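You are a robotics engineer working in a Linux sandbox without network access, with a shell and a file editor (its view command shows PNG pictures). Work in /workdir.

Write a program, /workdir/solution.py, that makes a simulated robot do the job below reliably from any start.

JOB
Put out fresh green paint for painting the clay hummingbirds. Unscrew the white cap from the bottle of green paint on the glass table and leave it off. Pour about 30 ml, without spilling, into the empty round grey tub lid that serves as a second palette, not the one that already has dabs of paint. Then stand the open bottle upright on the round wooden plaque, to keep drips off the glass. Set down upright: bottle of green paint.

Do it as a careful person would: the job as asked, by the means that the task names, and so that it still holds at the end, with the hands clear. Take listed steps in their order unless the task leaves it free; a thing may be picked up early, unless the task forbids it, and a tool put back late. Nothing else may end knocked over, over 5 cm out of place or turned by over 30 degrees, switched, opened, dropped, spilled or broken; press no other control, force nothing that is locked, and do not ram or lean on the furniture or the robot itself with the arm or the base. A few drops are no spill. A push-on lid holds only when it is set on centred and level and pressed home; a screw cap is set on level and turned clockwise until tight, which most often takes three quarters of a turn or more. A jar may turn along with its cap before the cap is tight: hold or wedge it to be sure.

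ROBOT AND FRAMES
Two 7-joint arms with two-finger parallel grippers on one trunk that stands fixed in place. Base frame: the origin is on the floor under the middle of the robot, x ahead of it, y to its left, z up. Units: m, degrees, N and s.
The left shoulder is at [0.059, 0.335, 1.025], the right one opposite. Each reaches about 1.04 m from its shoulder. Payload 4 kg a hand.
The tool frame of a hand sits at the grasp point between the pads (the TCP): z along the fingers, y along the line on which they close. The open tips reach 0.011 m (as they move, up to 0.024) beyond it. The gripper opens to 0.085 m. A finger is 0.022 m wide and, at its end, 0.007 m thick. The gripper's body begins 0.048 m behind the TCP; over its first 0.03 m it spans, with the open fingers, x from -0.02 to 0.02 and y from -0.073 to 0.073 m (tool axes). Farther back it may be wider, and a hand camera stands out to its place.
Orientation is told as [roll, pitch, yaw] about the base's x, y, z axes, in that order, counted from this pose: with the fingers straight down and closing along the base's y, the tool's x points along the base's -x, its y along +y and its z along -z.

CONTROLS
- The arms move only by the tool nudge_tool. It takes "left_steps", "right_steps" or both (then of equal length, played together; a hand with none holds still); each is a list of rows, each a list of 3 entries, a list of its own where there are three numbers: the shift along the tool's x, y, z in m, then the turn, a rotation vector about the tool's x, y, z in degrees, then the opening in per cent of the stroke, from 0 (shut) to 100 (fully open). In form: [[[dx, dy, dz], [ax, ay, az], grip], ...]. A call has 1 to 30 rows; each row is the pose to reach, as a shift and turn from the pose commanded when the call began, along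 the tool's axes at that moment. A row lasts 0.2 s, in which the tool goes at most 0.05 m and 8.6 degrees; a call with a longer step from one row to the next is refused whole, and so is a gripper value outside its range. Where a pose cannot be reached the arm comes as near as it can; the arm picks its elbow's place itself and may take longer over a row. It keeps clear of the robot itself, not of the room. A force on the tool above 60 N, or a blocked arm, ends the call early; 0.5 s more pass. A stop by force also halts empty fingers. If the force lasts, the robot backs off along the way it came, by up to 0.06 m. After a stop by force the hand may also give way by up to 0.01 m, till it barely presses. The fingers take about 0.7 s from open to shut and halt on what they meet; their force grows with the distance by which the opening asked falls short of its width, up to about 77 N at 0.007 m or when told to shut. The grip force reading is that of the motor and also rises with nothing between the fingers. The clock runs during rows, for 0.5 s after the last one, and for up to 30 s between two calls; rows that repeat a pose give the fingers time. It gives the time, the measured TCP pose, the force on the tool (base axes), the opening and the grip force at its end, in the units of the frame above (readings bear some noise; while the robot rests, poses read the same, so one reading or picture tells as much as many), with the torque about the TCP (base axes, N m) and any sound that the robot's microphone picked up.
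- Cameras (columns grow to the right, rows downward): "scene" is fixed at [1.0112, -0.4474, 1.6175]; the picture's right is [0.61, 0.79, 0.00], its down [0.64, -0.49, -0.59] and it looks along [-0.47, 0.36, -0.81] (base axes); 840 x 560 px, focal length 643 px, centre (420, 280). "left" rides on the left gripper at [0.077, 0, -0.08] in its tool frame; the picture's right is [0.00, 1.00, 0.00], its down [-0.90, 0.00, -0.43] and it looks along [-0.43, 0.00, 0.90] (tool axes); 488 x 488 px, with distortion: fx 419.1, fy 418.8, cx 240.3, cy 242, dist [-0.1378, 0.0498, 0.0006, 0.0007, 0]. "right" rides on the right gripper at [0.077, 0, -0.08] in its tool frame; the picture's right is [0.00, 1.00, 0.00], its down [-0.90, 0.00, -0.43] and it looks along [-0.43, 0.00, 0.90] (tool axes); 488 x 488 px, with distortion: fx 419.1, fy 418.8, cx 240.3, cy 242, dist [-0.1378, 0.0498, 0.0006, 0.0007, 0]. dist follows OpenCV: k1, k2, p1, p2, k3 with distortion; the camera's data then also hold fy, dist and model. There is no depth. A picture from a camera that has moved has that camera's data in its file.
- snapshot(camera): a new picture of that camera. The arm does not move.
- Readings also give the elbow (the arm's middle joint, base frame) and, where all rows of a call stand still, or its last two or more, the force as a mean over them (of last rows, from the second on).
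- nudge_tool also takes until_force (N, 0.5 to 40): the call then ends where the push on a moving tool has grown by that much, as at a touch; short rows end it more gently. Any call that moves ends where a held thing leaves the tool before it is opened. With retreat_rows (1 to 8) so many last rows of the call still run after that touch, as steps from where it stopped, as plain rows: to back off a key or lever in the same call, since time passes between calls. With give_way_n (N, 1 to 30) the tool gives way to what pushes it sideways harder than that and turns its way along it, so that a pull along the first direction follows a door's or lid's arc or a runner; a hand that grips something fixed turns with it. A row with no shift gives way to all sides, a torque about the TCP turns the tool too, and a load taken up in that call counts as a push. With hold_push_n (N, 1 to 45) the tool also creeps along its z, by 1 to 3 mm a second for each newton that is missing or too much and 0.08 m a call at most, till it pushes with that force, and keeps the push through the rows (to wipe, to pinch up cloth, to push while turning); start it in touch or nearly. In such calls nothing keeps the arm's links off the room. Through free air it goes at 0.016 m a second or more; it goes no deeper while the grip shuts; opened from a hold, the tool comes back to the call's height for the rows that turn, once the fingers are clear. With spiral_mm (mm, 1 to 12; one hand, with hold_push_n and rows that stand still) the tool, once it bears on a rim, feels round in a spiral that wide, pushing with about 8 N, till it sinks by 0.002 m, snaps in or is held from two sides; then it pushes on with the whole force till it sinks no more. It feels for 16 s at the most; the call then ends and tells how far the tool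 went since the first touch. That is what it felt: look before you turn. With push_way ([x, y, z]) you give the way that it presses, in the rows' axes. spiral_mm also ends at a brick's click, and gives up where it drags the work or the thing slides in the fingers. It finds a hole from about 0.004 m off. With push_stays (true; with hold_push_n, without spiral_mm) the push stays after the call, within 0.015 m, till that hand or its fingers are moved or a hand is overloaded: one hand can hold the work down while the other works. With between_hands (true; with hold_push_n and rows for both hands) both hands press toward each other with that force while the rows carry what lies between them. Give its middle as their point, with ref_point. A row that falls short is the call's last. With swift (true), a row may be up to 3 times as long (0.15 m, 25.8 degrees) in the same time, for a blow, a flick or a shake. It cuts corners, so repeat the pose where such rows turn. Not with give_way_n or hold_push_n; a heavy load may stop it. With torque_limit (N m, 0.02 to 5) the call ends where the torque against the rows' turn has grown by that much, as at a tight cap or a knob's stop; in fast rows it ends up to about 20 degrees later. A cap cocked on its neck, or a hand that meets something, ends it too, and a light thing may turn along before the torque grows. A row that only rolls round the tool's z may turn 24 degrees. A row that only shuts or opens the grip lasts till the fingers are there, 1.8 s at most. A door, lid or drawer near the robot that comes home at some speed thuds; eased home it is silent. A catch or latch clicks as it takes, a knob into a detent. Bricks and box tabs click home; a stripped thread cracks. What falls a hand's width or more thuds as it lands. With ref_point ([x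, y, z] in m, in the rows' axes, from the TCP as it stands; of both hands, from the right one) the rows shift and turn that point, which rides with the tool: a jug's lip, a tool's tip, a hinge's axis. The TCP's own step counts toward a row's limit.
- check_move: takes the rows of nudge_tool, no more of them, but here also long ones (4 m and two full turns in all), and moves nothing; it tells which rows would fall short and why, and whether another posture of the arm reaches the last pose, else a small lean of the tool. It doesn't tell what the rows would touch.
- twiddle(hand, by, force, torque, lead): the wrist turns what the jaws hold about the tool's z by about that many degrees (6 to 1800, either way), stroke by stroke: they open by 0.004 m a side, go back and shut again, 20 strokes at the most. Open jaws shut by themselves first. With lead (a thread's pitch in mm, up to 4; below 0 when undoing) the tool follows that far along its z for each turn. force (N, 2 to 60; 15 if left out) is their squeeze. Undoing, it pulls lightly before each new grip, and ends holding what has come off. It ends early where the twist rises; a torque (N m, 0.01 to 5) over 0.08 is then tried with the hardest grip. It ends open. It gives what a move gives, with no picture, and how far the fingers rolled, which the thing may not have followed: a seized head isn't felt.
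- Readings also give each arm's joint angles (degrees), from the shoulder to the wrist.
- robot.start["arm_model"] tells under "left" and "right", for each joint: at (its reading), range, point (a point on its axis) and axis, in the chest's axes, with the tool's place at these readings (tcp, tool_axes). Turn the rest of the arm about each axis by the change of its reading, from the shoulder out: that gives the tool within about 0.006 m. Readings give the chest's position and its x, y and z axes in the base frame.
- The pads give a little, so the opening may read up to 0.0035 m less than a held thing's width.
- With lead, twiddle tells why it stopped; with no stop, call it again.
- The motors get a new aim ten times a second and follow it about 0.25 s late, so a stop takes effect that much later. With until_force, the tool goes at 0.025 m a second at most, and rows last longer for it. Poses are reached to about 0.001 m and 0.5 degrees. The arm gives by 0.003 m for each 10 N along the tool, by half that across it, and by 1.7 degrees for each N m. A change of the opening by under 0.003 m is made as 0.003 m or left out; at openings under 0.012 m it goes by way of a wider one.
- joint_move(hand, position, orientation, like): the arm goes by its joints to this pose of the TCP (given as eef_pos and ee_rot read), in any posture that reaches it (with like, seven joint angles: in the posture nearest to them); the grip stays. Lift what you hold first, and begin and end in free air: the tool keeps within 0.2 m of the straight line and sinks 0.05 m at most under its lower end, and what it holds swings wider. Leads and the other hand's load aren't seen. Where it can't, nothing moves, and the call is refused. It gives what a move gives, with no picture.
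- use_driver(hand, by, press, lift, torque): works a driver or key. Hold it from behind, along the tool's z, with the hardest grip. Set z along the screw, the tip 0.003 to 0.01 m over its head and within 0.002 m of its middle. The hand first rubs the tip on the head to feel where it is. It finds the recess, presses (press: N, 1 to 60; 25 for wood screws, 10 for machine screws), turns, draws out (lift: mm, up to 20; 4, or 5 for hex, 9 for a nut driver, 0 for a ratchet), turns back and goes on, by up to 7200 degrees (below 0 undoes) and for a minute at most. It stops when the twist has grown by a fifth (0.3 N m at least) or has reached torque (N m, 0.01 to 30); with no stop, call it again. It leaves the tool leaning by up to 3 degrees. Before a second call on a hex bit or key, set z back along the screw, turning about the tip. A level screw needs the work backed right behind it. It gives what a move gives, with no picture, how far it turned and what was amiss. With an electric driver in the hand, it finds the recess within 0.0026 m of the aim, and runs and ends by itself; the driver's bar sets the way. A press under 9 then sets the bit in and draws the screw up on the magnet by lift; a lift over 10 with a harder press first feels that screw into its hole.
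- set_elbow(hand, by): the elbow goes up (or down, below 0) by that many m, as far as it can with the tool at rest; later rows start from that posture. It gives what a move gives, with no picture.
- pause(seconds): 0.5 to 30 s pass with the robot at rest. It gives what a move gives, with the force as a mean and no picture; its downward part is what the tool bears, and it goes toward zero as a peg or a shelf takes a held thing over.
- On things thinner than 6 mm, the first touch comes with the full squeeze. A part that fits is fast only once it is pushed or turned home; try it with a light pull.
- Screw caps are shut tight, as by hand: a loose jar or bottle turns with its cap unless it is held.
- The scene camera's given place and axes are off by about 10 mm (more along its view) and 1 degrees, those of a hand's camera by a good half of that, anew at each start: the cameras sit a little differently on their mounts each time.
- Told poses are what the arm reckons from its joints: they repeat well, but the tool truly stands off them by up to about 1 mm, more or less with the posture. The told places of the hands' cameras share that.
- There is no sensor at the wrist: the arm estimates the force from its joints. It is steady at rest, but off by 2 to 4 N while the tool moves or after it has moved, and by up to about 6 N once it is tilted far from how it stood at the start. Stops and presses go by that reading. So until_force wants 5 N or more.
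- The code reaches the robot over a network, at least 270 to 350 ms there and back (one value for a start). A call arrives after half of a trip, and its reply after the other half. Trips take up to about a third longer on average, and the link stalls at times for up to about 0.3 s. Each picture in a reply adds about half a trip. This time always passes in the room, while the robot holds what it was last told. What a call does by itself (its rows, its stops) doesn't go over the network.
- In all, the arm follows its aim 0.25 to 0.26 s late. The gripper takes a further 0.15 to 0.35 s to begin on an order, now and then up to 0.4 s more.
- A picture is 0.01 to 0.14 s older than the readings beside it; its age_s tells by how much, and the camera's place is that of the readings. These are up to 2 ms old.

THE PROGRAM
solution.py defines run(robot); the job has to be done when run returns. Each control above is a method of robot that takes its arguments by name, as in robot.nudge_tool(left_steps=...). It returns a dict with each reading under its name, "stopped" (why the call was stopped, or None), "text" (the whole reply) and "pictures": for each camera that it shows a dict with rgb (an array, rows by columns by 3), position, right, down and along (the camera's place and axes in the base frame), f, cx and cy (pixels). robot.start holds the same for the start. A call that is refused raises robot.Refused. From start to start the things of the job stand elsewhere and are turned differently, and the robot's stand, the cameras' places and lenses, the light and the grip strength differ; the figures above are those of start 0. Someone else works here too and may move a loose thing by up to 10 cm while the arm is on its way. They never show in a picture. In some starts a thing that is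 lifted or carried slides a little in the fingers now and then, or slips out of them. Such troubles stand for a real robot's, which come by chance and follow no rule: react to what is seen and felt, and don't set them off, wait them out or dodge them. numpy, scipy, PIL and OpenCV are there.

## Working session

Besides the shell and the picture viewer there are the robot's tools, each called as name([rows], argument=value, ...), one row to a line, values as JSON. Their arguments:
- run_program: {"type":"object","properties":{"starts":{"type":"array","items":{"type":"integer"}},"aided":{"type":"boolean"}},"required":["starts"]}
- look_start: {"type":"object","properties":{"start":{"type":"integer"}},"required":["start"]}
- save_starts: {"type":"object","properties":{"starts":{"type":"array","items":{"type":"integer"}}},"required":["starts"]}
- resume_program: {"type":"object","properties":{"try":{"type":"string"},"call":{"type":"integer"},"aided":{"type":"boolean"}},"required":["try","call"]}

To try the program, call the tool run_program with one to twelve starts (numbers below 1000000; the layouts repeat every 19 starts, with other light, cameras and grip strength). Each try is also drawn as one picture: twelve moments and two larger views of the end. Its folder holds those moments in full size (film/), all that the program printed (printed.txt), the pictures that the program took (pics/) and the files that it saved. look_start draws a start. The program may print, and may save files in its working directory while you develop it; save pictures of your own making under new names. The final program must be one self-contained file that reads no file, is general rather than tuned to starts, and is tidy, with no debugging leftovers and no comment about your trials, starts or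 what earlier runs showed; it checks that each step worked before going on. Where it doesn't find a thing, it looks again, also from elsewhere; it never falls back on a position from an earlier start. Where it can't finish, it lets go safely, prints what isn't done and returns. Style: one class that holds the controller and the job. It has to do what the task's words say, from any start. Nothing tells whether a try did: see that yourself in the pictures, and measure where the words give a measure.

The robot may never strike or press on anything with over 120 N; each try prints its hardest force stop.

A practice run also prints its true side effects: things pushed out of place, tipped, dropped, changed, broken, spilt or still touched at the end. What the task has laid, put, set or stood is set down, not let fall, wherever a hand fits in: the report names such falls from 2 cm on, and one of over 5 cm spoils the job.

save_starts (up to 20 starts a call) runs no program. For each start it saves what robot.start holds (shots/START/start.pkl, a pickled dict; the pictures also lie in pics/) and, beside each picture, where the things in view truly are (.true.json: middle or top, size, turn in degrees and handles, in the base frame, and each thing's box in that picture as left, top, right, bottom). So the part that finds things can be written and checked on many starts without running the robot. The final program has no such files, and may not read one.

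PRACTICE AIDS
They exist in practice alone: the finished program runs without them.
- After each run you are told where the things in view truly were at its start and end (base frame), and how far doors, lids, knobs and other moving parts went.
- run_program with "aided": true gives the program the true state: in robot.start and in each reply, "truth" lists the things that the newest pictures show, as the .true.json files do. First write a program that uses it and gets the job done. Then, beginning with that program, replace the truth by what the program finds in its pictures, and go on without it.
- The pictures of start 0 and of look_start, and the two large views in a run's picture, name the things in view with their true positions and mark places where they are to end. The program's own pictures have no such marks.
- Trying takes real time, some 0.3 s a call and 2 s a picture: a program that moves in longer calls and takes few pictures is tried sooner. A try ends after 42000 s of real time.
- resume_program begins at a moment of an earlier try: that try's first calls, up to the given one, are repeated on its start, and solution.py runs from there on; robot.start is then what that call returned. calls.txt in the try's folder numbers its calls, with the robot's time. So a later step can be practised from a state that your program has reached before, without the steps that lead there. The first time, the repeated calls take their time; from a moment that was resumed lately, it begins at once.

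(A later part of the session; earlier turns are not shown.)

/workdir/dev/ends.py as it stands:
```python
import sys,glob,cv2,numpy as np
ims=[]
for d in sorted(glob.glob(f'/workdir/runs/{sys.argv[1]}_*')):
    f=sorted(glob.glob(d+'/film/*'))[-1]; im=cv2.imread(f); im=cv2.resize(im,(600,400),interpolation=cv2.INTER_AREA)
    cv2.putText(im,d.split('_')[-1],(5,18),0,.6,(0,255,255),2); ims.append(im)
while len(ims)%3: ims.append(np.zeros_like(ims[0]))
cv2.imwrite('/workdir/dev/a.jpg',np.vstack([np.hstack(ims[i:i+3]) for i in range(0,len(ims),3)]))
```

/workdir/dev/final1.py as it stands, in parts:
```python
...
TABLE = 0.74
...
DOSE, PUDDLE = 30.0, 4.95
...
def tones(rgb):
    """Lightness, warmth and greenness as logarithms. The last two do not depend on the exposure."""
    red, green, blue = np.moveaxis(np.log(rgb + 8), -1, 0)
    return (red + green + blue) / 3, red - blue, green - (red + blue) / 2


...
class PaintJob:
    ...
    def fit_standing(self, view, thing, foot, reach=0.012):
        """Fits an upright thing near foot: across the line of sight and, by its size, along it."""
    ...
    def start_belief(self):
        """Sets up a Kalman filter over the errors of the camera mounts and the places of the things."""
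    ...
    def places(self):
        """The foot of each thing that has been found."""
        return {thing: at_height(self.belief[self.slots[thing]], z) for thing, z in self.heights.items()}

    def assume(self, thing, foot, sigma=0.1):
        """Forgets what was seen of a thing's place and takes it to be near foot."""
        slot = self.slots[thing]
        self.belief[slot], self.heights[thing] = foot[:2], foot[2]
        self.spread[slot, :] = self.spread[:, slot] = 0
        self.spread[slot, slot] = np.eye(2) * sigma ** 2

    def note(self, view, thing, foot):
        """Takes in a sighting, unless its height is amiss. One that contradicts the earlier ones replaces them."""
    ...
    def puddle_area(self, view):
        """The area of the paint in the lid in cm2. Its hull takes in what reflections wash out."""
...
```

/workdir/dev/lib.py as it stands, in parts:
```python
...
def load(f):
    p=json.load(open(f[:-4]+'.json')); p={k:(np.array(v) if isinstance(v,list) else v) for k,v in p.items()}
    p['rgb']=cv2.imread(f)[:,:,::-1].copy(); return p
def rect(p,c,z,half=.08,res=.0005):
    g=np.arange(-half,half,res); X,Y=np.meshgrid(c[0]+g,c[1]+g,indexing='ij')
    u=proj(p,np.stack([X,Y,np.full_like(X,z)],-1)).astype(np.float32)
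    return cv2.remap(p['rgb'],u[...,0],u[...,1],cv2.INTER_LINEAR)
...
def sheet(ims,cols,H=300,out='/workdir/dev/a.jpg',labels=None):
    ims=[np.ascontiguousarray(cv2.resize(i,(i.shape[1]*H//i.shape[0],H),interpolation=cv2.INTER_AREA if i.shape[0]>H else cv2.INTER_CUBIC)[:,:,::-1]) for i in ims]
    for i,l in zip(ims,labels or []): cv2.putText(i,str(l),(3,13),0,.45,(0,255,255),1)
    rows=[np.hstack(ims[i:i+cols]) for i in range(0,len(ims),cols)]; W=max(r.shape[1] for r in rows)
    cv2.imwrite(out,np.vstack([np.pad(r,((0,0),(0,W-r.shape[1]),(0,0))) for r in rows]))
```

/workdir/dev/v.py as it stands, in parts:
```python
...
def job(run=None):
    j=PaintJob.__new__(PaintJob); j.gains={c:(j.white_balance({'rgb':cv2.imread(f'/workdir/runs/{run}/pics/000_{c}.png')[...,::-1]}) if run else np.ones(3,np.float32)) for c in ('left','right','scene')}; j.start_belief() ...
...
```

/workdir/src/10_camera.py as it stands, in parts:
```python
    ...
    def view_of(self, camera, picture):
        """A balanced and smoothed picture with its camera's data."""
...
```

```bash
cd /workdir/dev; cat > chk.py <<'E'
from v import *
import sys,os,re
LID={0:(.668,.294),1:(.902,.04),2:(.797,.203),3:(.843,-.069),4:(.756,.342),5:(.761,.254),6:(.804,.061),7:(.808,.169),8:(.78,.309),9:(.789,-.045),10:(.811,.03),11:(.733,.266),12:(.92,.008),13:(.684,.306),14:(.7,.334),15:(.792,.241),16:(.772,.219),17:(.674,-.032),18:(.765,.289)}
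ims=[];L=[]
for d in sorted(glob.glob('/workdir/runs/019_*')+glob.glob('/workdir/runs/020_*')+sum([glob.glob(f'/workdir/runs/{a}_*') for a in sys.argv[1:]],[])):
    n=int(d.split('start')[1]); c=LID[n%19]; p=load(d+'/pics/000_scene.png'); est=re.findall(r'about (\d+) ml of',open(d+'/printed.txt').read())[-1]
    best=(0,None)
    for f in sorted(glob.glob(d+'/film/*'))[-2:]:
        im=cv2.imread(f)[:,20:620,::-1]; p['rgb']=cv2.resize(im,(840,560),interpolation=cv2.INTER_CUBIC)
        r=rect(p,c,.743,half=.1); g=tones(r.astype(np.float32))[2]
        m=cv2.morphologyEx((g>.42).astype(np.uint8),cv2.MORPH_OPEN,np.ones((9,9),np.uint8)); cs=cv2.findContours(m,cv2.RETR_EXTERNAL,cv2.CHAIN_APPROX_NONE)[0]
        a=cv2.contourArea(cv2.convexHull(max(cs,key=cv2.contourArea)))*.05**2 if cs else 0
        if a>=best[0]: best=(a,r)
    ims.append(best[1]); L.append(f'{n}: own {est} scene {(best[0]/PUDDLE)**1.25:.0f}'); print(L[-1],end=' | ')
sheet(ims,6,240,labels=L)
E
python chk.py; cat > seq.py <<'E'
from v import *
import sys
from chk_lid import LID
run=sys.argv[1]; n=int(run.split('start')[1]); j=job(run); j.pouring=True; j.capped=False
fs=sorted(glob.glob(f'/workdir/runs/{run}/pics/*_left.png')); calls=open(f'/workdir/runs/{run}/calls.txt').read().split('\n')
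ims=[];L=[]
for f in fs[5:]:
    v=j.view_of('left',load(f)); j.start_belief(); j.assume('lid',np.array([*LID[n%19],TABLE]),.0005)
    ft,s=j.fit_standing(v,'lid',j.places['lid'])
    if s<.6: continue
    j.note(v,'lid',ft); a=j.puddle_area(v)
    if a>0: ims.append(v['rgb'].clip(0,255).astype(np.uint8)[60:400,70:410]); L.append('%s %.1f'%(f[-12:-9],(a/PUDDLE)**1.25)); print(L[-1])
sheet(ims,6,270,out='/workdir/dev/b.jpg',labels=L)
E
grep '^LID' chk.py > chk_lid.py; echo; python seq.py 020_start4711; sed -n '70,125p' /workdir/runs/020_start4711/calls.txt | grep -v snapshot | tr '\n' ';'
```

```text
81: own 30 scene 28 | 82: own 29 scene 27 | 83: own 30 scene 24 | 84: own 31 scene 29 | 85: own 30 scene 30 | 86: own 29 scene 25 | 87: own 29 scene 24 | 88: own 31 scene 30 | 89: own 31 scene 4 | 90: own 29 scene 26 | 91: own 30 scene 28 | 92: own 28 scene 25 | 20023: own 32 scene 32 | 315007: own 29 scene 25 | 4711: own 35 scene 31 | 777001: own 32 scene 31 | 902345: own 29 scene 26 | 93: own 30 scene 29 | 94: own 30 scene 27 | 95: own 28 scene 26 | 96: own 30 scene 29 | 97: own 31 scene 28 | 98: own 29 scene 25 | 99: own 30 scene 28 | 
103 6.1
106 17.3
109 23.8
113 26.2
116 27.4
119 27.4
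123 27.3
126 26.3
129 27.4
132 31.9
136 35.2
71 176.3 s nudge_tool;74 179.9 s nudge_tool;77 183.3 s nudge_tool;80 187.0 s nudge_tool;83 190.5 s nudge_tool;86 194.0 s nudge_tool;89 198.0 s nudge_tool;92 201.7 s nudge_tool;95 205.4 s nudge_tool;98 209.2 s nudge_tool;101 213.0 s nudge_tool;103 217.2 s nudge_tool;104 224.1 s pause;106 228.8 s nudge_tool;109 232.5 s nudge_tool;111 236.7 s nudge_tool;112 243.5 s pause;114 247.5 s nudge_tool;115 249.5 s nudge_tool;116 251.7 s nudge_tool;118 254.8 s nudge_tool;120 257.7 s nudge_tool;122 260.6 s nudge_tool;124 263.4 s nudge_tool;
```

View /workdir/dev/a.jpg

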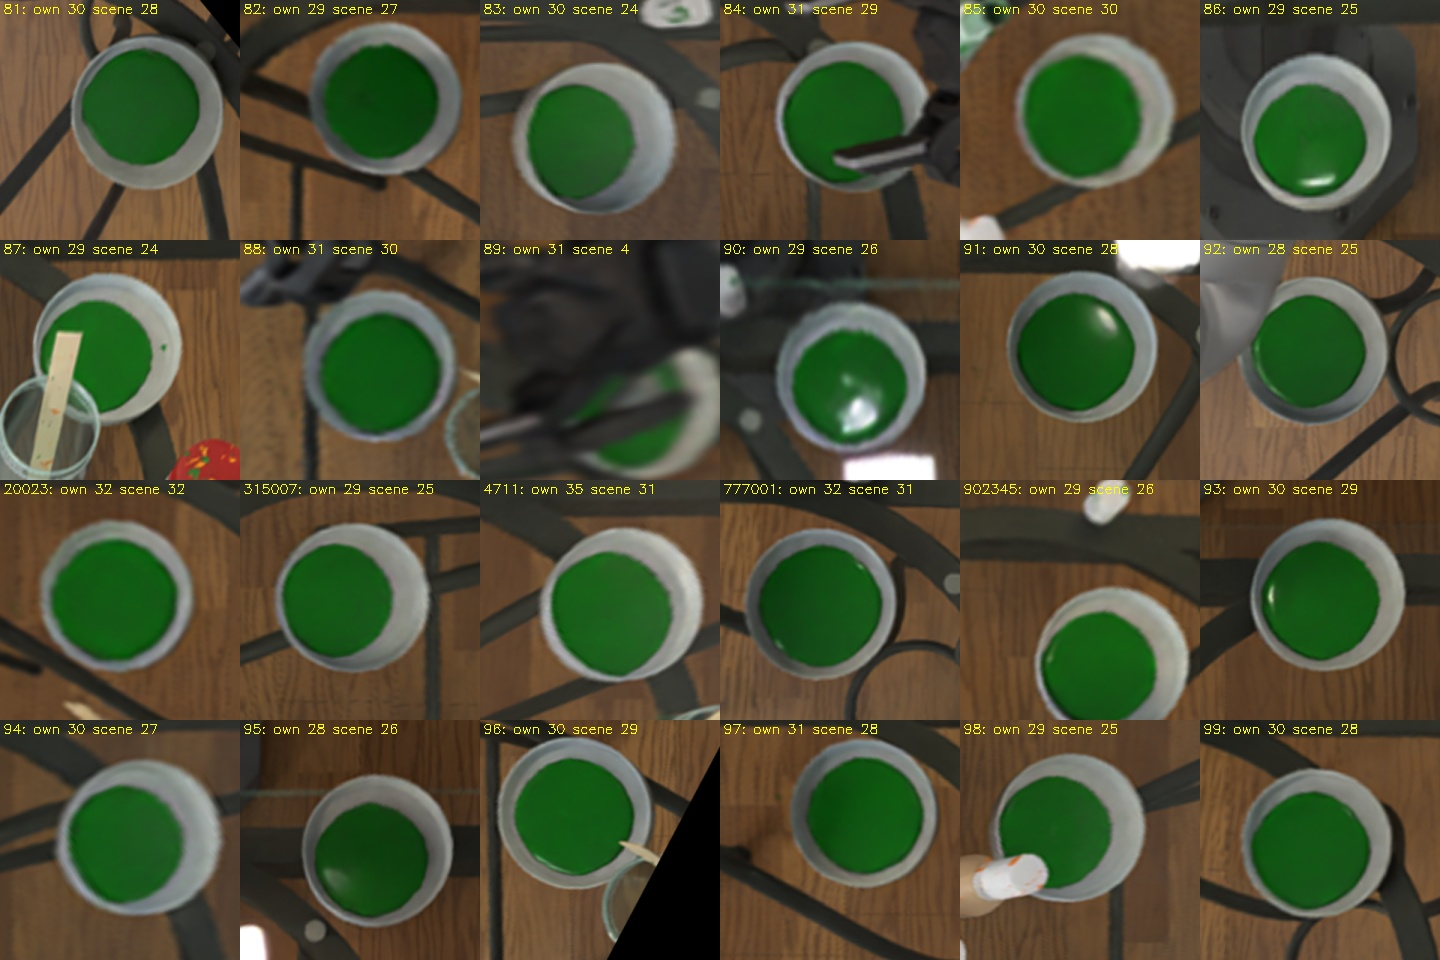

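View /workdir/dev/b.jpg

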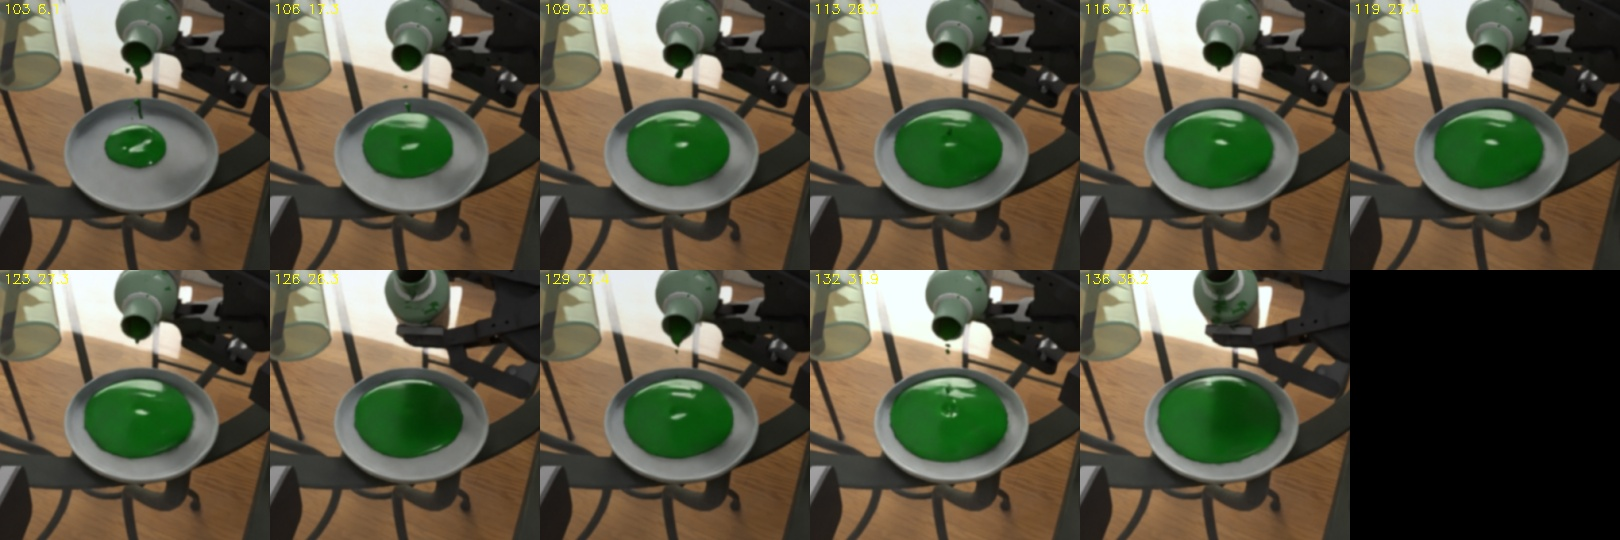

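```bash
cd /workdir && cmp solution.py dev/final1.py && echo same && wc -l solution.py && python dev/ends.py 020 && ls
```

```text
same
1001 solution.py
dev
mk.sh
pics
runs
shots
solution.py
src
start0
```

```bash
cd /workdir && cat src/40_job.py
```

```text
    # ------------------------------------------------------------------ the job

    def survey(self):
        """Finds the front of the table and the three things."""
        views = []
        for hand in OTHER:
            self.swing(hand, *self.camera_pose(np.array([0.74, -0.22 * INWARD[hand], TABLE]), 0, 64, 0.56))
            views.append(self.look(hand))
        for thing in THINGS:
            if not any([self.sight(view, thing) for view in views]):
                self.find(thing)
        self.front = self.find_front(views) or min(place[0] for place in self.places.values()) + 0.01

    def uncap(self):
        """One hand holds the bottle on the table while the other unscrews the cap and sets it aside."""
        self.take_bottle()
        helper, start = OTHER[self.holder], self.places["bottle"]
        if self.cap_strain(helper, start) > 0.5:
            spot, heading = self.plan_standing(
                self.holder, lambda spot: self.cap_strain(helper, spot) + apart(spot, start) / 0.2)
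            self.carry(spot, heading, self.check_firm_hold)
            if not self.set_down(spot):
                raise RuntimeError("the bottle does not stand on the table")
        self.reach_for_cap(helper)
        self.unscrew(helper)
        self.put_cap_down(helper)

    def reach_for_cap(self, hand):
        """Centres the hand on the cap from two opposite views, and lowers the fingers around it."""
        heading = bearing(self.pose(self.holder)[1][:, 2])
        over = (CAP_GRASP_HEIGHT + 0.04) * UP
        self.grip(hand, AROUND_CAP)
        self.travel(hand, self.places["bottle"] + over, pointing(heading - 80, 90))
        for roll in (80, 0):
            if not self.sight(self.look(hand), "bottle"):
                raise RuntimeError("the cap is not seen from above")
            self.move(hand, self.places["bottle"] + over, pointing(heading + roll, 90))
        self.sight(self.look(self.holder), "bottle")
        down = self.line(hand, self.places["bottle"] + CAP_GRASP_HEIGHT * UP, self.pose(hand)[1], 0.005, 5.0)
        if self.follow(hand, down, until_force=12.0):
            raise RuntimeError("the fingers do not get around the cap")

    def unscrew(self, hand):
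        """Turns the cap till it is off its thread, lifts it and looks at the neck."""
        self.grips[hand] = ON_CAP
        for _ in range(3):
            self.call("twiddle", hand=hand, by=-720, force=30, lead=-3)
            if self.holds(hand, "cap"):
                break
        else:
            raise RuntimeError("the cap does not come off its thread")
        place, axes = self.pose(hand)
        stopped = self.follow(hand, self.line(hand, place + 0.03 * UP, axes, 0.005, 5.0), until_force=12.0)
        if (stopped and self.holds(hand, "cap")) or not self.neck_is_bare():
            raise RuntimeError("the cap is still on the bottle")
        self.capped = False

    def neck_is_bare(self):
        """Whether the holding hand's camera sees the green neck where the white cap was."""
        foot, axes = self.bottle_pose()
        side = np.array([[-MOUTH_RADIUS, y, z] for y in (-0.003, 0.003) for z in (0.111, 0.114, 0.117)])
        return np.median(tones(self.colours_at(self.look(self.holder), foot + side @ axes.T))[2]) > 0.09

    def put_cap_down(self, hand):
        """Sets the cap on the glass, on the hand's own side of the bottle and out of the bottle's way."""
        lid, plaque, bottle = (self.places[thing] for thing in THINGS)
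        spots = self.free_spots({"lid": 0.06, "plaque": 0.06, "bottle": 0.11})
        across = ramp((bottle - spots)[:, 1] * INWARD[hand], 0.08, 0.0)
        aside = np.minimum(from_segment(spots, bottle, lid), from_segment(spots, lid, plaque))
        strains = [self.strain(hand, [(spot + 0.12 * UP, FINGERS_DOWN)]) for spot in spots]
        spot = spots[np.argmin(apart(spots, bottle) / 0.1 + 50 * across + 2 * ramp(aside, 0.07, 0.03) + strains)]
        self.move(hand, at_height(spot, self.pose(hand)[0][2]), step=0.025)
        self.move(hand, spot + 0.04 * UP, step=0.025)
        self.lower_to_touch(hand, TABLE + CAP_GRASP_HEIGHT - CAP_FOOT)
        if self.holds(hand, "cap"):
            self.assume("cap", spot)
        else:
            print("The cap slipped out of the fingers.")
        self.grip(hand, AROUND_CAP)
        self.rise(hand, TABLE + 0.12)
        self.grip(hand, OPEN)

    def pour(self):
        """Takes the bottle over the lid and doses the paint while the other hand watches the puddle."""
        self.find("lid")
        for _ in range(4):
            self.take_bottle(self.best_hand(lambda hand: self.plan_pour(hand)[0]))
            lid, watcher = self.places["lid"], OTHER[self.holder]
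            _, toward, watch = self.plan_pour(self.holder)
            self.carry(lid - MOUTH_RADIUS * level(toward[0]), toward[0] - 90 * toward[1], self.check_firm_hold)
            self.travel(watcher, *watch)
            try:
                self.tilt_to(SAFE_TILT, lid, toward)
                self.check_firm_hold()
                if self.sight(self.look(watcher), "lid") and apart(lid, self.places["lid"]) < 0.015:
                    lid = self.places["lid"]
                    self.poured = self.dose(lid, toward)
            finally:
                self.tilt_to(0.0, lid, toward)
            lost = not self.poured and not self.sight(self.look(watcher), "lid")
            self.rise(watcher, CLEAR)
            if self.poured:
                return
            if lost:
                self.find_again("lid")
        raise RuntimeError("the lid does not stay in its place")

    def find_again(self, thing):
        """Stands the bottle well away from where a thing was, and looks for that with both hands free."""
        place = self.places[thing]
        self.put_bottle_down(lambda spot: 100.0 * (apart(spot, place) < RADIUS[thing] + 0.14))
        self.find(thing)

    def tilt_to(self, tilt, lid, toward, rest=0):
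        """Turns the bottle about its lip, which stays over the lid's middle, and rests for so many rows."""
        tilts = np.linspace(self.tilt, tilt, int(abs(tilt - self.tilt) / 4) + 2)[1:].tolist() + [tilt] * rest
        self.tilt = tilt
        stopped = self.follow(self.holder, [self.pour_pose(lid, toward, angle, self.in_hand) for angle in tilts])
        if stopped:
            raise RuntimeError(f"the pouring hand was stopped: {stopped}")

    def measure_paint(self):
        """The millilitres in the lid, or None if the lid has been moved."""
        view = self.look(OTHER[self.holder])
        foot = self.search(view, "lid")
        if foot is None or apart(foot, self.places["lid"]) > 0.012:
            return None
        self.millilitres = (self.puddle_area(view) / PUDDLE) ** 1.25
        return self.millilitres

    def dose(self, lid, toward):
        """Pours, lets the puddle settle and tops it up till it is right. Returns False if the lid is moved."""
        self.pouring = True
        tilt = SAFE_TILT + 18
        for _ in range(20):
            if self.measure_paint() is None:
                return False
            if self.millilitres > DOSE - 3:
                return True
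            tilt = self.trickle(tilt, lid, toward)
            self.tilt_to(SAFE_TILT, lid, toward)
            self.call("pause", seconds=6)
        raise RuntimeError("the puddle does not grow")

    def trickle(self, tilt, lid, toward):
        """Keeps up a thin stream by tilting on little by little, till the dose is all but out. Returns the tilt.

        It also ends where the stream stalls: thick paint that is tilted much further from rest comes in a gush.
        """
        clock, flowing = self.state["clock"], tilt
        while tilt < FULL_TILT:
            self.tilt_to(tilt, lid, toward, rest=3)
            before, amount = self.millilitres, self.measure_paint()
            if amount is None:
                return tilt
            gain, period, clock = amount - before, self.state["clock"] - clock, self.state["clock"]
            if gain > 0.5 or amount == 0:
                flowing = tilt
            if amount + gain / 2 + AFTERFLOW > DOSE or tilt > flowing + 2:
                return tilt
            wanted = np.clip((DOSE - amount) / 9, 0.75, 1.4)
            tilt += 3.0 if amount == 0 else np.clip(1.7 * wanted - 0.9 * gain / period, -3.0, 1.2)
            self.check_hold()
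        raise RuntimeError("the bottle gives no more paint")

    def stand_on_plaque(self):
        """Sets the bottle on the middle of the plaque, watched from the side, and looks at the result."""
        for _ in range(5):
            self.take_bottle(self.best_hand(lambda hand: self.plan_heading(hand, self.places["plaque"])[0]))
            plaque, watcher = self.places["plaque"], OTHER[self.holder]
            if self.hover_over_plaque() and self.lower_onto_plaque():
                break
            self.rise(watcher, CLEAR)
            if apart(plaque, self.places["plaque"]) < 0.012:
                self.find_again("plaque")
        else:
            raise RuntimeError("the bottle could not be brought over the plaque")
        self.release()
        views = [self.look(hand) for hand in OTHER]
        self.rise(watcher, CLEAR)
        seen = [any([self.sight(view, thing) for view in views]) for thing in ("plaque", "bottle")]
        if not all(seen) or apart(self.places["bottle"], self.places["plaque"]) > 0.018:
            raise RuntimeError("the bottle is not seen on the plaque")
        self.stood = True

    def hover_over_plaque(self):
        """Carries the bottle to the plaque's place. Returns whether the other hand sees it still there."""
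        plaque, watcher, inward = self.places["plaque"], OTHER[self.holder], INWARD[self.holder]
        heading = self.plan_heading(self.holder, plaque)[1]
        self.carry(plaque, heading, self.check_firm_hold)
        self.travel(watcher, *self.plan_watch(watcher, plaque, heading - 85 * inward, 36, 0.34)[1])
        seen = self.sight(self.look(watcher), "plaque")
        if not seen:  # the bottle and its shadow may hide it
            self.carry(plaque - [0, 0.1 * inward, 0], heading, self.check_firm_hold)
            seen = self.sight(self.look(watcher), "plaque")
            self.carry(plaque, heading, self.check_firm_hold)
        return seen and apart(plaque, self.places["plaque"]) < 0.012

    def lower_onto_plaque(self):
        """Returns whether the bottle came to stand at the plaque's height and on its middle."""
        stands = self.set_down(self.places["plaque"] + PLAQUE_HEIGHT * UP)
        self.sight(self.look(OTHER[self.holder]), "plaque")
        return stands and apart(self.places["bottle"], self.places["plaque"]) < 0.012

    def let_go(self):
        """Sets down what the hands hold, and takes them out of the way."""
        for hand in OTHER:
            if hand != self.holder:
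                if self.holds(hand, "cap") and not self.capped:
                    self.put_cap_down(hand)
                self.grip(hand, OPEN)
                self.rise(hand, CLEAR)
        if self.holder and self.lifted and self.holds(self.holder, "bottle"):
            try:
                self.put_bottle_down(lambda spot: 0.0)
            except (RuntimeError, self.robot.Refused):
                if self.holds(self.holder, "bottle"):
                    self.lower_to_touch(self.holder, TABLE + GRASP_HEIGHT)
        if self.holder:
            self.release()

    def steps_left(self):
        missing = [thing for thing in THINGS if thing not in self.places]
        steps = [(missing or self.front is None, self.survey, "finding the things"),
                 (self.capped, self.uncap, "taking the cap off"),
                 (not self.poured, self.pour, f"pouring the paint (about {self.millilitres:.0f} ml are in the lid)"),
                 (not self.stood, self.stand_on_plaque, "standing the bottle on the plaque")]
        return [(step, name) for is_open, step, name in steps if is_open]

    def run(self):
        """Does the steps in their order. After a setback it lets go and takes the step up again."""
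        setbacks = 0
        while self.steps_left() and setbacks < 8:
            step, name = self.steps_left()[0]
            if not self.attempt(step, name):
                setbacks += 1
                self.attempt(self.let_go, "letting go")
        if self.steps_left():
            print("Not done: " + "; ".join(name for _, name in self.steps_left()) + ".")
        else:
            print(f"Done, with about {self.millilitres:.0f} ml of paint in the lid.")

    @staticmethod
    def attempt(step, name):
        try:
            step()
        except Exception as setback:
            print(f"Setback in {name}: {setback}.")
            return False
        return True
```

View /workdir/dev/a.jpg

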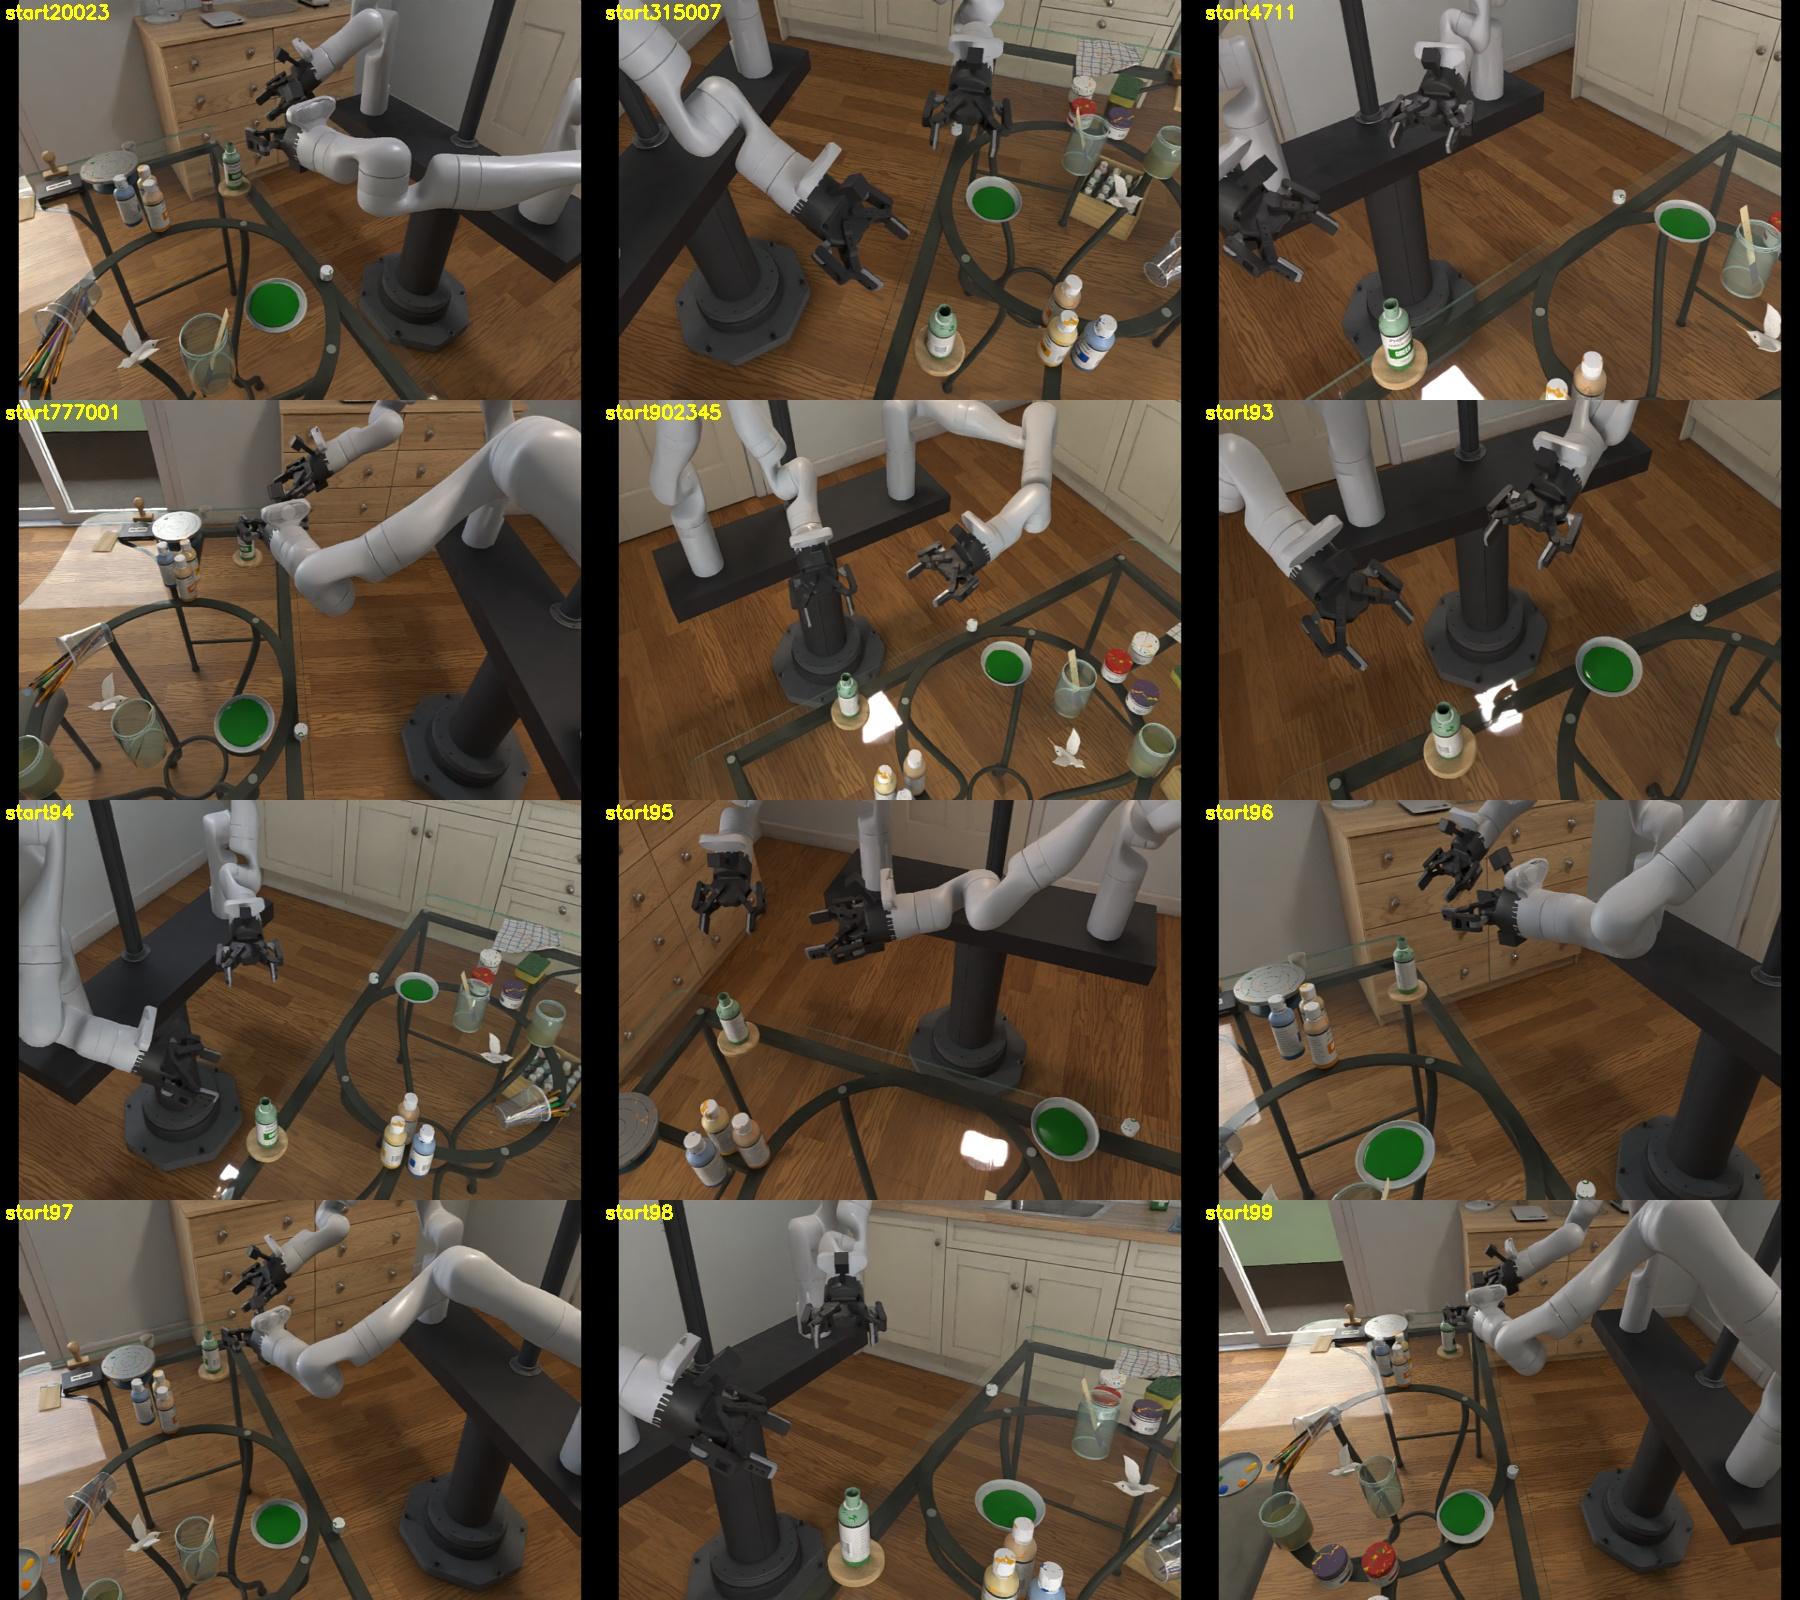

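```bash
cd /workdir && ls runs && ls dev && cat dev/trace.py && ls runs/020* | head -20
```

```text
002_start0
003_start0
004_start0
005_start0
006_start0
007_start0
008_start1
008_start12
008_start4
009_start1
009_start12
009_start4
010_start21
010_start22
010_start24
010_start25
010_start26
010_start27
010_start29
010_start30
010_start33
010_start36
011_start22
012_start22
013_start22
014_start38
014_start40
014_start41
014_start43
014_start47
014_start51
014_start53
014_start54
015_start38
015_start40
015_start41
015_start47
015_start51
015_start53
016_start57
016_start58
016_start59
016_start60
016_start61
016_start62
016_start63
016_start64
016_start65
016_start66
016_start67
016_start68
017_start69
017_start70
017_start71
017_start72
017_start73
017_start74
017_start75
017_start76
017_start77
017_start78
017_start79
017_start80
018_start57
018_start59
018_start60
018_start61
018_start62
018_start64
018_start66
018_start67
018_start68
018_start70
018_start73
018_start74
019_start81
019_start82
019_start83
019_start84
019_start85
019_start86
019_start87
019_start88
019_start89
019_start90
019_start91
019_start92
020_start20023
020_start315007
020_start4711
020_start777001
020_start902345
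020_start93
020_start94
020_start95
020_start96
020_start97
020_start98
020_start99
A.py
B.py
a.jpg
b.jpg
ba.py
base.py
c.jpg
calib.py
chk.py
chk_lid.py
crop.py
dump.py
e1.py
e2.py
e3.py
e4.py
e5.py
e6.py
ends.py
final1.py
force.py
hand.py
lay.py
lib.py
log.txt
m0.jpg
m12.jpg
m18.jpg
m6.jpg
mont.py
mounts.pkl
mt.py
plantest.py
pud.py
seq.py
show.py
skel.py
t1.py
t10.py
t11.py
t12.py
t2.py
t3.py
t4.py
t5.py
t6.py
t7.py
t8.py
t9.py
t9b.py
top.py
trace.py
v.py
wb.pkl
wb.py
wb2.py
wb3.py
wb4.py
wb5.py


import pickle, traceback
class Dev(PaintJob):
    """logs calls; compares with truth where given"""
    def __init__(s,robot):
        super().__init__(robot); s.log=open('log.txt','w'); s.T={}; s.depth=0; s.recs=[]; s.upd(robot.start); s.n=0
    def p(s,*a): print('  '*s.depth+' '.join(str(np.round(x,4).tolist()) if isinstance(x,(np.ndarray,float)) else str(x) for x in a),file=s.log,flush=True)
    def upd(s,r):
        for t in r.get('truth') or []:
            n={'bottle of green paint':'bottle','spare tub lid':'lid','round wooden plaque':'plaque'}.get(t['name'])
            if n: s.T[n]=t
    def call(s,control,**k):
        r=super().call(control,**k); s.n+=1
        if r['stopped']: s.p('STOP',control,r['clock'],r['stopped'])
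        for w in ('sound','heard','thud'):
            if w in r['text']: s.p('SOUND',r['clock'],[l for l in r['text'].split('\n') if w in l]); break
        return r
    def look(s,camera):
        r=s.robot.snapshot(camera=camera); s.upd(r); s.n+=1; p=dict(r['pictures'][camera]); v=s.view_of(camera,p); p['png']=cv2.imencode('.png',p.pop('rgb'))[1]
        import sys; tag=sys._getframe(1).f_code.co_name
        s.recs.append(dict(tag=tag,cam=camera,pic=p,T=dict(s.T),belief=s.belief.copy(),places=s.places,capped=s.capped,tilt=s.tilt,in_hand=s.in_hand,state={k:v for k,v in s.state.items() if k.startswith(('left','right','clock'))}))
        v['n']=len(s.recs)-1; return v
    def fit_standing(s,view,thing,foot,*a):
        f,sup=super().fit_standing(view,thing,foot,*a); s.fits.append((round(float(sup*s.likeness(view,thing,f[None])[0]),2),round(sup,2))); return f,sup
    def search(s,view,thing):
        s.fits=[]; return super().search(view,thing)
    def sight(s,view,thing):
        old=s.places.get(thing); r=super().sight(view,thing); new=s.places.get(thing)
        e=((new-s.T[thing]['centre'])[:2]*1e3).round(1) if r and thing in s.T else ''
        s.p('sight #%d'%view['n'],view['camera'],thing,r,new,'moved %.1f'%(apart(old,new)*1e3) if old is not None else '','err',e,sorted(s.fits)[::-1][:2]); return r
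    def check_hold(s):
        s.sup=[]; h=s.holder
        try: super().check_hold()
        finally:
            f,a=s.in_hand; f0,a0=s.nominal_in_hand(); bf,ba=s.bottle_pose(); b=s.T.get('bottle')
            s.p('hold #%d'%(len(s.recs)-1),s.state['clock'],'op',s.state[h+'_opening'],'slid',((f-f0+GRASP_HEIGHT*(a-a0)[:,2])*1e3).round(1),'lean',turn_between(a0,a).round(1),s.sup,
               *(('err',((bf+.0615*ba[:,2]-b['centre'])*1e3).round(1),'tilt',round(np.degrees(np.arccos(ba[2,2])),1),b['tilt']) if b else ()))
    def support(s,*a):
        r=super().support(*a); getattr(s,'sup',[]).append(round(r,2)); return r
    def lower_to_touch(s,hand,expected):
        r=super().lower_to_touch(hand,expected); s.p('touch',hand,r,s.state[hand+'_ft_force']); return r
    def measure_paint(s):
        r=super().measure_paint(); s.p('paint #%d'%(len(s.recs)-1),s.state['clock'],'tilt %.1f'%s.tilt,r if r is None else 'ml %.1f area %.1f'%(r,PUDDLE*r**.8),max(s.fits)); return r
def _wrap(name):
    def f(s,*a,**k):
        s.p('>',name,s.state['clock'],'call',s.n,*[x for x in a if isinstance(x,(str,float,np.ndarray)) and np.size(x)<4]); s.depth+=1
        try: return getattr(PaintJob,name)(s,*a,**k)
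        except Exception as e: s.p('EXC',repr(e)[:200]); raise
        finally: s.depth-=1
    setattr(Dev,name,f)
for _n in 'survey uncap pour stand_on_plaque let_go find approach close_on_bottle carry set_down put_bottle_down release reach_for_cap unscrew put_cap_down dose'.split(): _wrap(_n)
def run(robot):
    d=Dev(robot)
    try: d.run()
    except Exception as e: d.p(traceback.format_exc()); print('CRASH',repr(e)[:200])
    d.p('end',d.state['clock'],'front',d.front,d.places)
    pickle.dump(d.recs,open('recs.pkl','wb'))
runs/020_start20023:
calls.txt
film
film.png
pics
printed.txt
solution.py

runs/020_start315007:
calls.txt
film
film.png
pics
printed.txt
solution.py

runs/020_start4711:
calls.txt
film
film.png
```

```bash
cd /workdir && sed -n 1,110p solution.py
```

```text
"""Uncap the green paint, pour 30 ml into the spare tub lid, stand the bottle on the plaque."""
import cv2
import numpy as np
from scipy.spatial.transform import Rotation

UP = np.array([0.0, 0.0, 1.0])
TABLE = 0.74
CLEAR = TABLE + 0.27  # an empty hand passes over everything at this height
FINGERS_DOWN = np.diag([-1.0, 1.0, -1.0])
OTHER = {"left": "right", "right": "left"}
INWARD = {"left": -1, "right": 1}
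THINGS = ("lid", "plaque", "bottle")

# Sizes of the things, in m.
RADIUS = {"bottle": 0.023, "lid": 0.063, "plaque": 0.045, "cap": 0.0135}
BOTTLE_HEIGHT, MOUTH_RADIUS, CAP_FOOT, PLAQUE_HEIGHT = 0.123, 0.011, 0.107, 0.012

# Outlines: convex parts from the foot up, each as rings of (radius, height).
BODY = [[(0.0215, 0.0), (0.0228, 0.005), (0.0228, 0.0782)],
        [(0.0228, 0.0782), (0.0228, 0.0816)],
        [(0.0228, 0.0816), (0.0228, 0.088), (0.0222, 0.091), (0.017, 0.0974), (0.012, 0.1015)],
        [(0.0134, 0.103), (0.0134, 0.1044)]]
CAP = [[(0.0139, 0.108), (0.0139, 0.125), (0.0134, 0.1268)]]
NECK = [[(0.0105, 0.1046), (0.0105, 0.1235)], [(0.0095, 0.1235)]]
OUTLINES = {"lid": [[(0.0595, 0.0014), (0.0633, 0.0075)]],
            "plaque": [[(0.0447, 0.002), (0.0447, 0.011)], [(0.044, 0.0118)]]}

# Colours: the middle and the tolerance of lightness (against the picture's), warmth and greenness.
COLOURS = {"white": ((0.85, 0.0, 0.0), (0.45, 0.18, 0.06)),
           "pale green": ((0.15, 0.0, 0.19), (0.45, 0.22, 0.07)),
           "label": ((0.15, 0.12, 0.01), (0.50, 0.22, 0.04)),
           "grey": ((0.55, 0.0, 0.02), (0.40, 0.16, 0.04)),
           "paint": ((-0.4, 0.0, 0.9), (1.1, 0.60, 0.55)),
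           "wood": ((0.50, 0.45, 0.07), (0.30, 0.18, 0.025))}
FLOOR = (0.83, 0.06)  # warmth and greenness
# The score for outline and colour from which a thing counts as seen at a new place.
SURE = {"lid": 0.48, "plaque": 0.36, "bottle": 0.25}

# The paint is thick and lies in a round puddle: its area in cm2 is PUDDLE * ml ** 0.8.
DOSE, PUDDLE = 30.0, 4.95
AFTERFLOW = 1.5  # ml that still come while the bottle is tilted back

# The grasps: the bottle is held from the side with the camera on top, the cap from above.
GRASP_HEIGHT, GRASP_PITCH, GRASP_DEPTH = 0.060, 12.0, 0.003
CAP_GRASP_HEIGHT = 0.132
CARRY_HEIGHT = 0.024
# The way in to the bottle: how far back, how far up and how far pitched the hand is at each look.
APPROACH = [(0.10, 0.14, 30), (0.09, 0.08, 22), (0.07, 0.04, 15), (0.04, 0.012, 12), (0.0, 0.0, 12)]
OPEN, AROUND_CAP, ON_BOTTLE, ON_CAP = 100.0, 55.0, 35.0, 20.0
SAFE_TILT, FULL_TILT = 45.0, 140.0

# Points on the outline of a hand that holds the bottle, in tool axes.
HAND = np.array(
    [[x, y, 0.02] for x in (-0.011, 0.011) for y in (-0.032, 0.032)]
    + [[x, y, z] for x in (-0.02, 0.02) for y in (-0.068, 0.068) for z in (-0.035, -0.1)]
    + [[x, y, z] for x in (-0.06, 0.1) for y in (-0.02, 0.02) for z in (-0.075, -0.115)]
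    + [[0.085, y, -0.14] for y in (-0.047, 0.047)]
    + [[x, y, z] for x in (-0.035, 0.035) for y in (-0.035, 0.035) for z in (-0.15, -0.31)])


def unit(v):
    return np.asarray(v, float) / np.linalg.norm(v)


def level(heading):
    """The level unit vector with this heading in degrees."""
    return np.array([np.cos(np.radians(heading)), np.sin(np.radians(heading)), 0.0])


def bearing(v):
    return np.degrees(np.arctan2(v[1], v[0]))


def turn(axis, degrees):
    return Rotation.from_rotvec(np.asarray(axis, float) * degrees, degrees=True).as_matrix()


def turn_between(a, b):
    """The rotation vector in degrees, in the axes of a, that leads from a to b."""
    return Rotation.from_matrix(a.T @ b).as_rotvec(degrees=True)


def pointing(heading, pitch):
    """Tool axes with the fingers along a heading, pitched down, and the camera on top."""
    z = turn(np.cross(UP, level(heading)), pitch) @ level(heading)
    y = np.cross(level(heading), UP)
    return np.column_stack([np.cross(y, z), y, z])


def ring(radius, height, count):
    angles = np.linspace(0, 2 * np.pi, count, endpoint=False)
    return np.column_stack([radius * np.cos(angles), radius * np.sin(angles), np.full(count, height)])


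def ramp(value, zero, one):
    """0 at zero, 1 at one, straight in between."""
    return np.clip((value - zero) / (one - zero), 0, 1)


def tones(rgb):
    """Lightness, warmth and greenness as logarithms. The last two do not depend on the exposure."""
    red, green, blue = np.moveaxis(np.log(rgb + 8), -1, 0)
    return (red + green + blue) / 3, red - blue, green - (red + blue) / 2


def from_segment(points, a, b):
    """The level distance of points from the segment between a and b."""
    share = np.clip((points - a)[:, :2] @ (b - a)[:2] / (apart(a, b) ** 2 + 1e-9), 0, 1)
    return apart(points, a + share[:, None] * (b - a))
```

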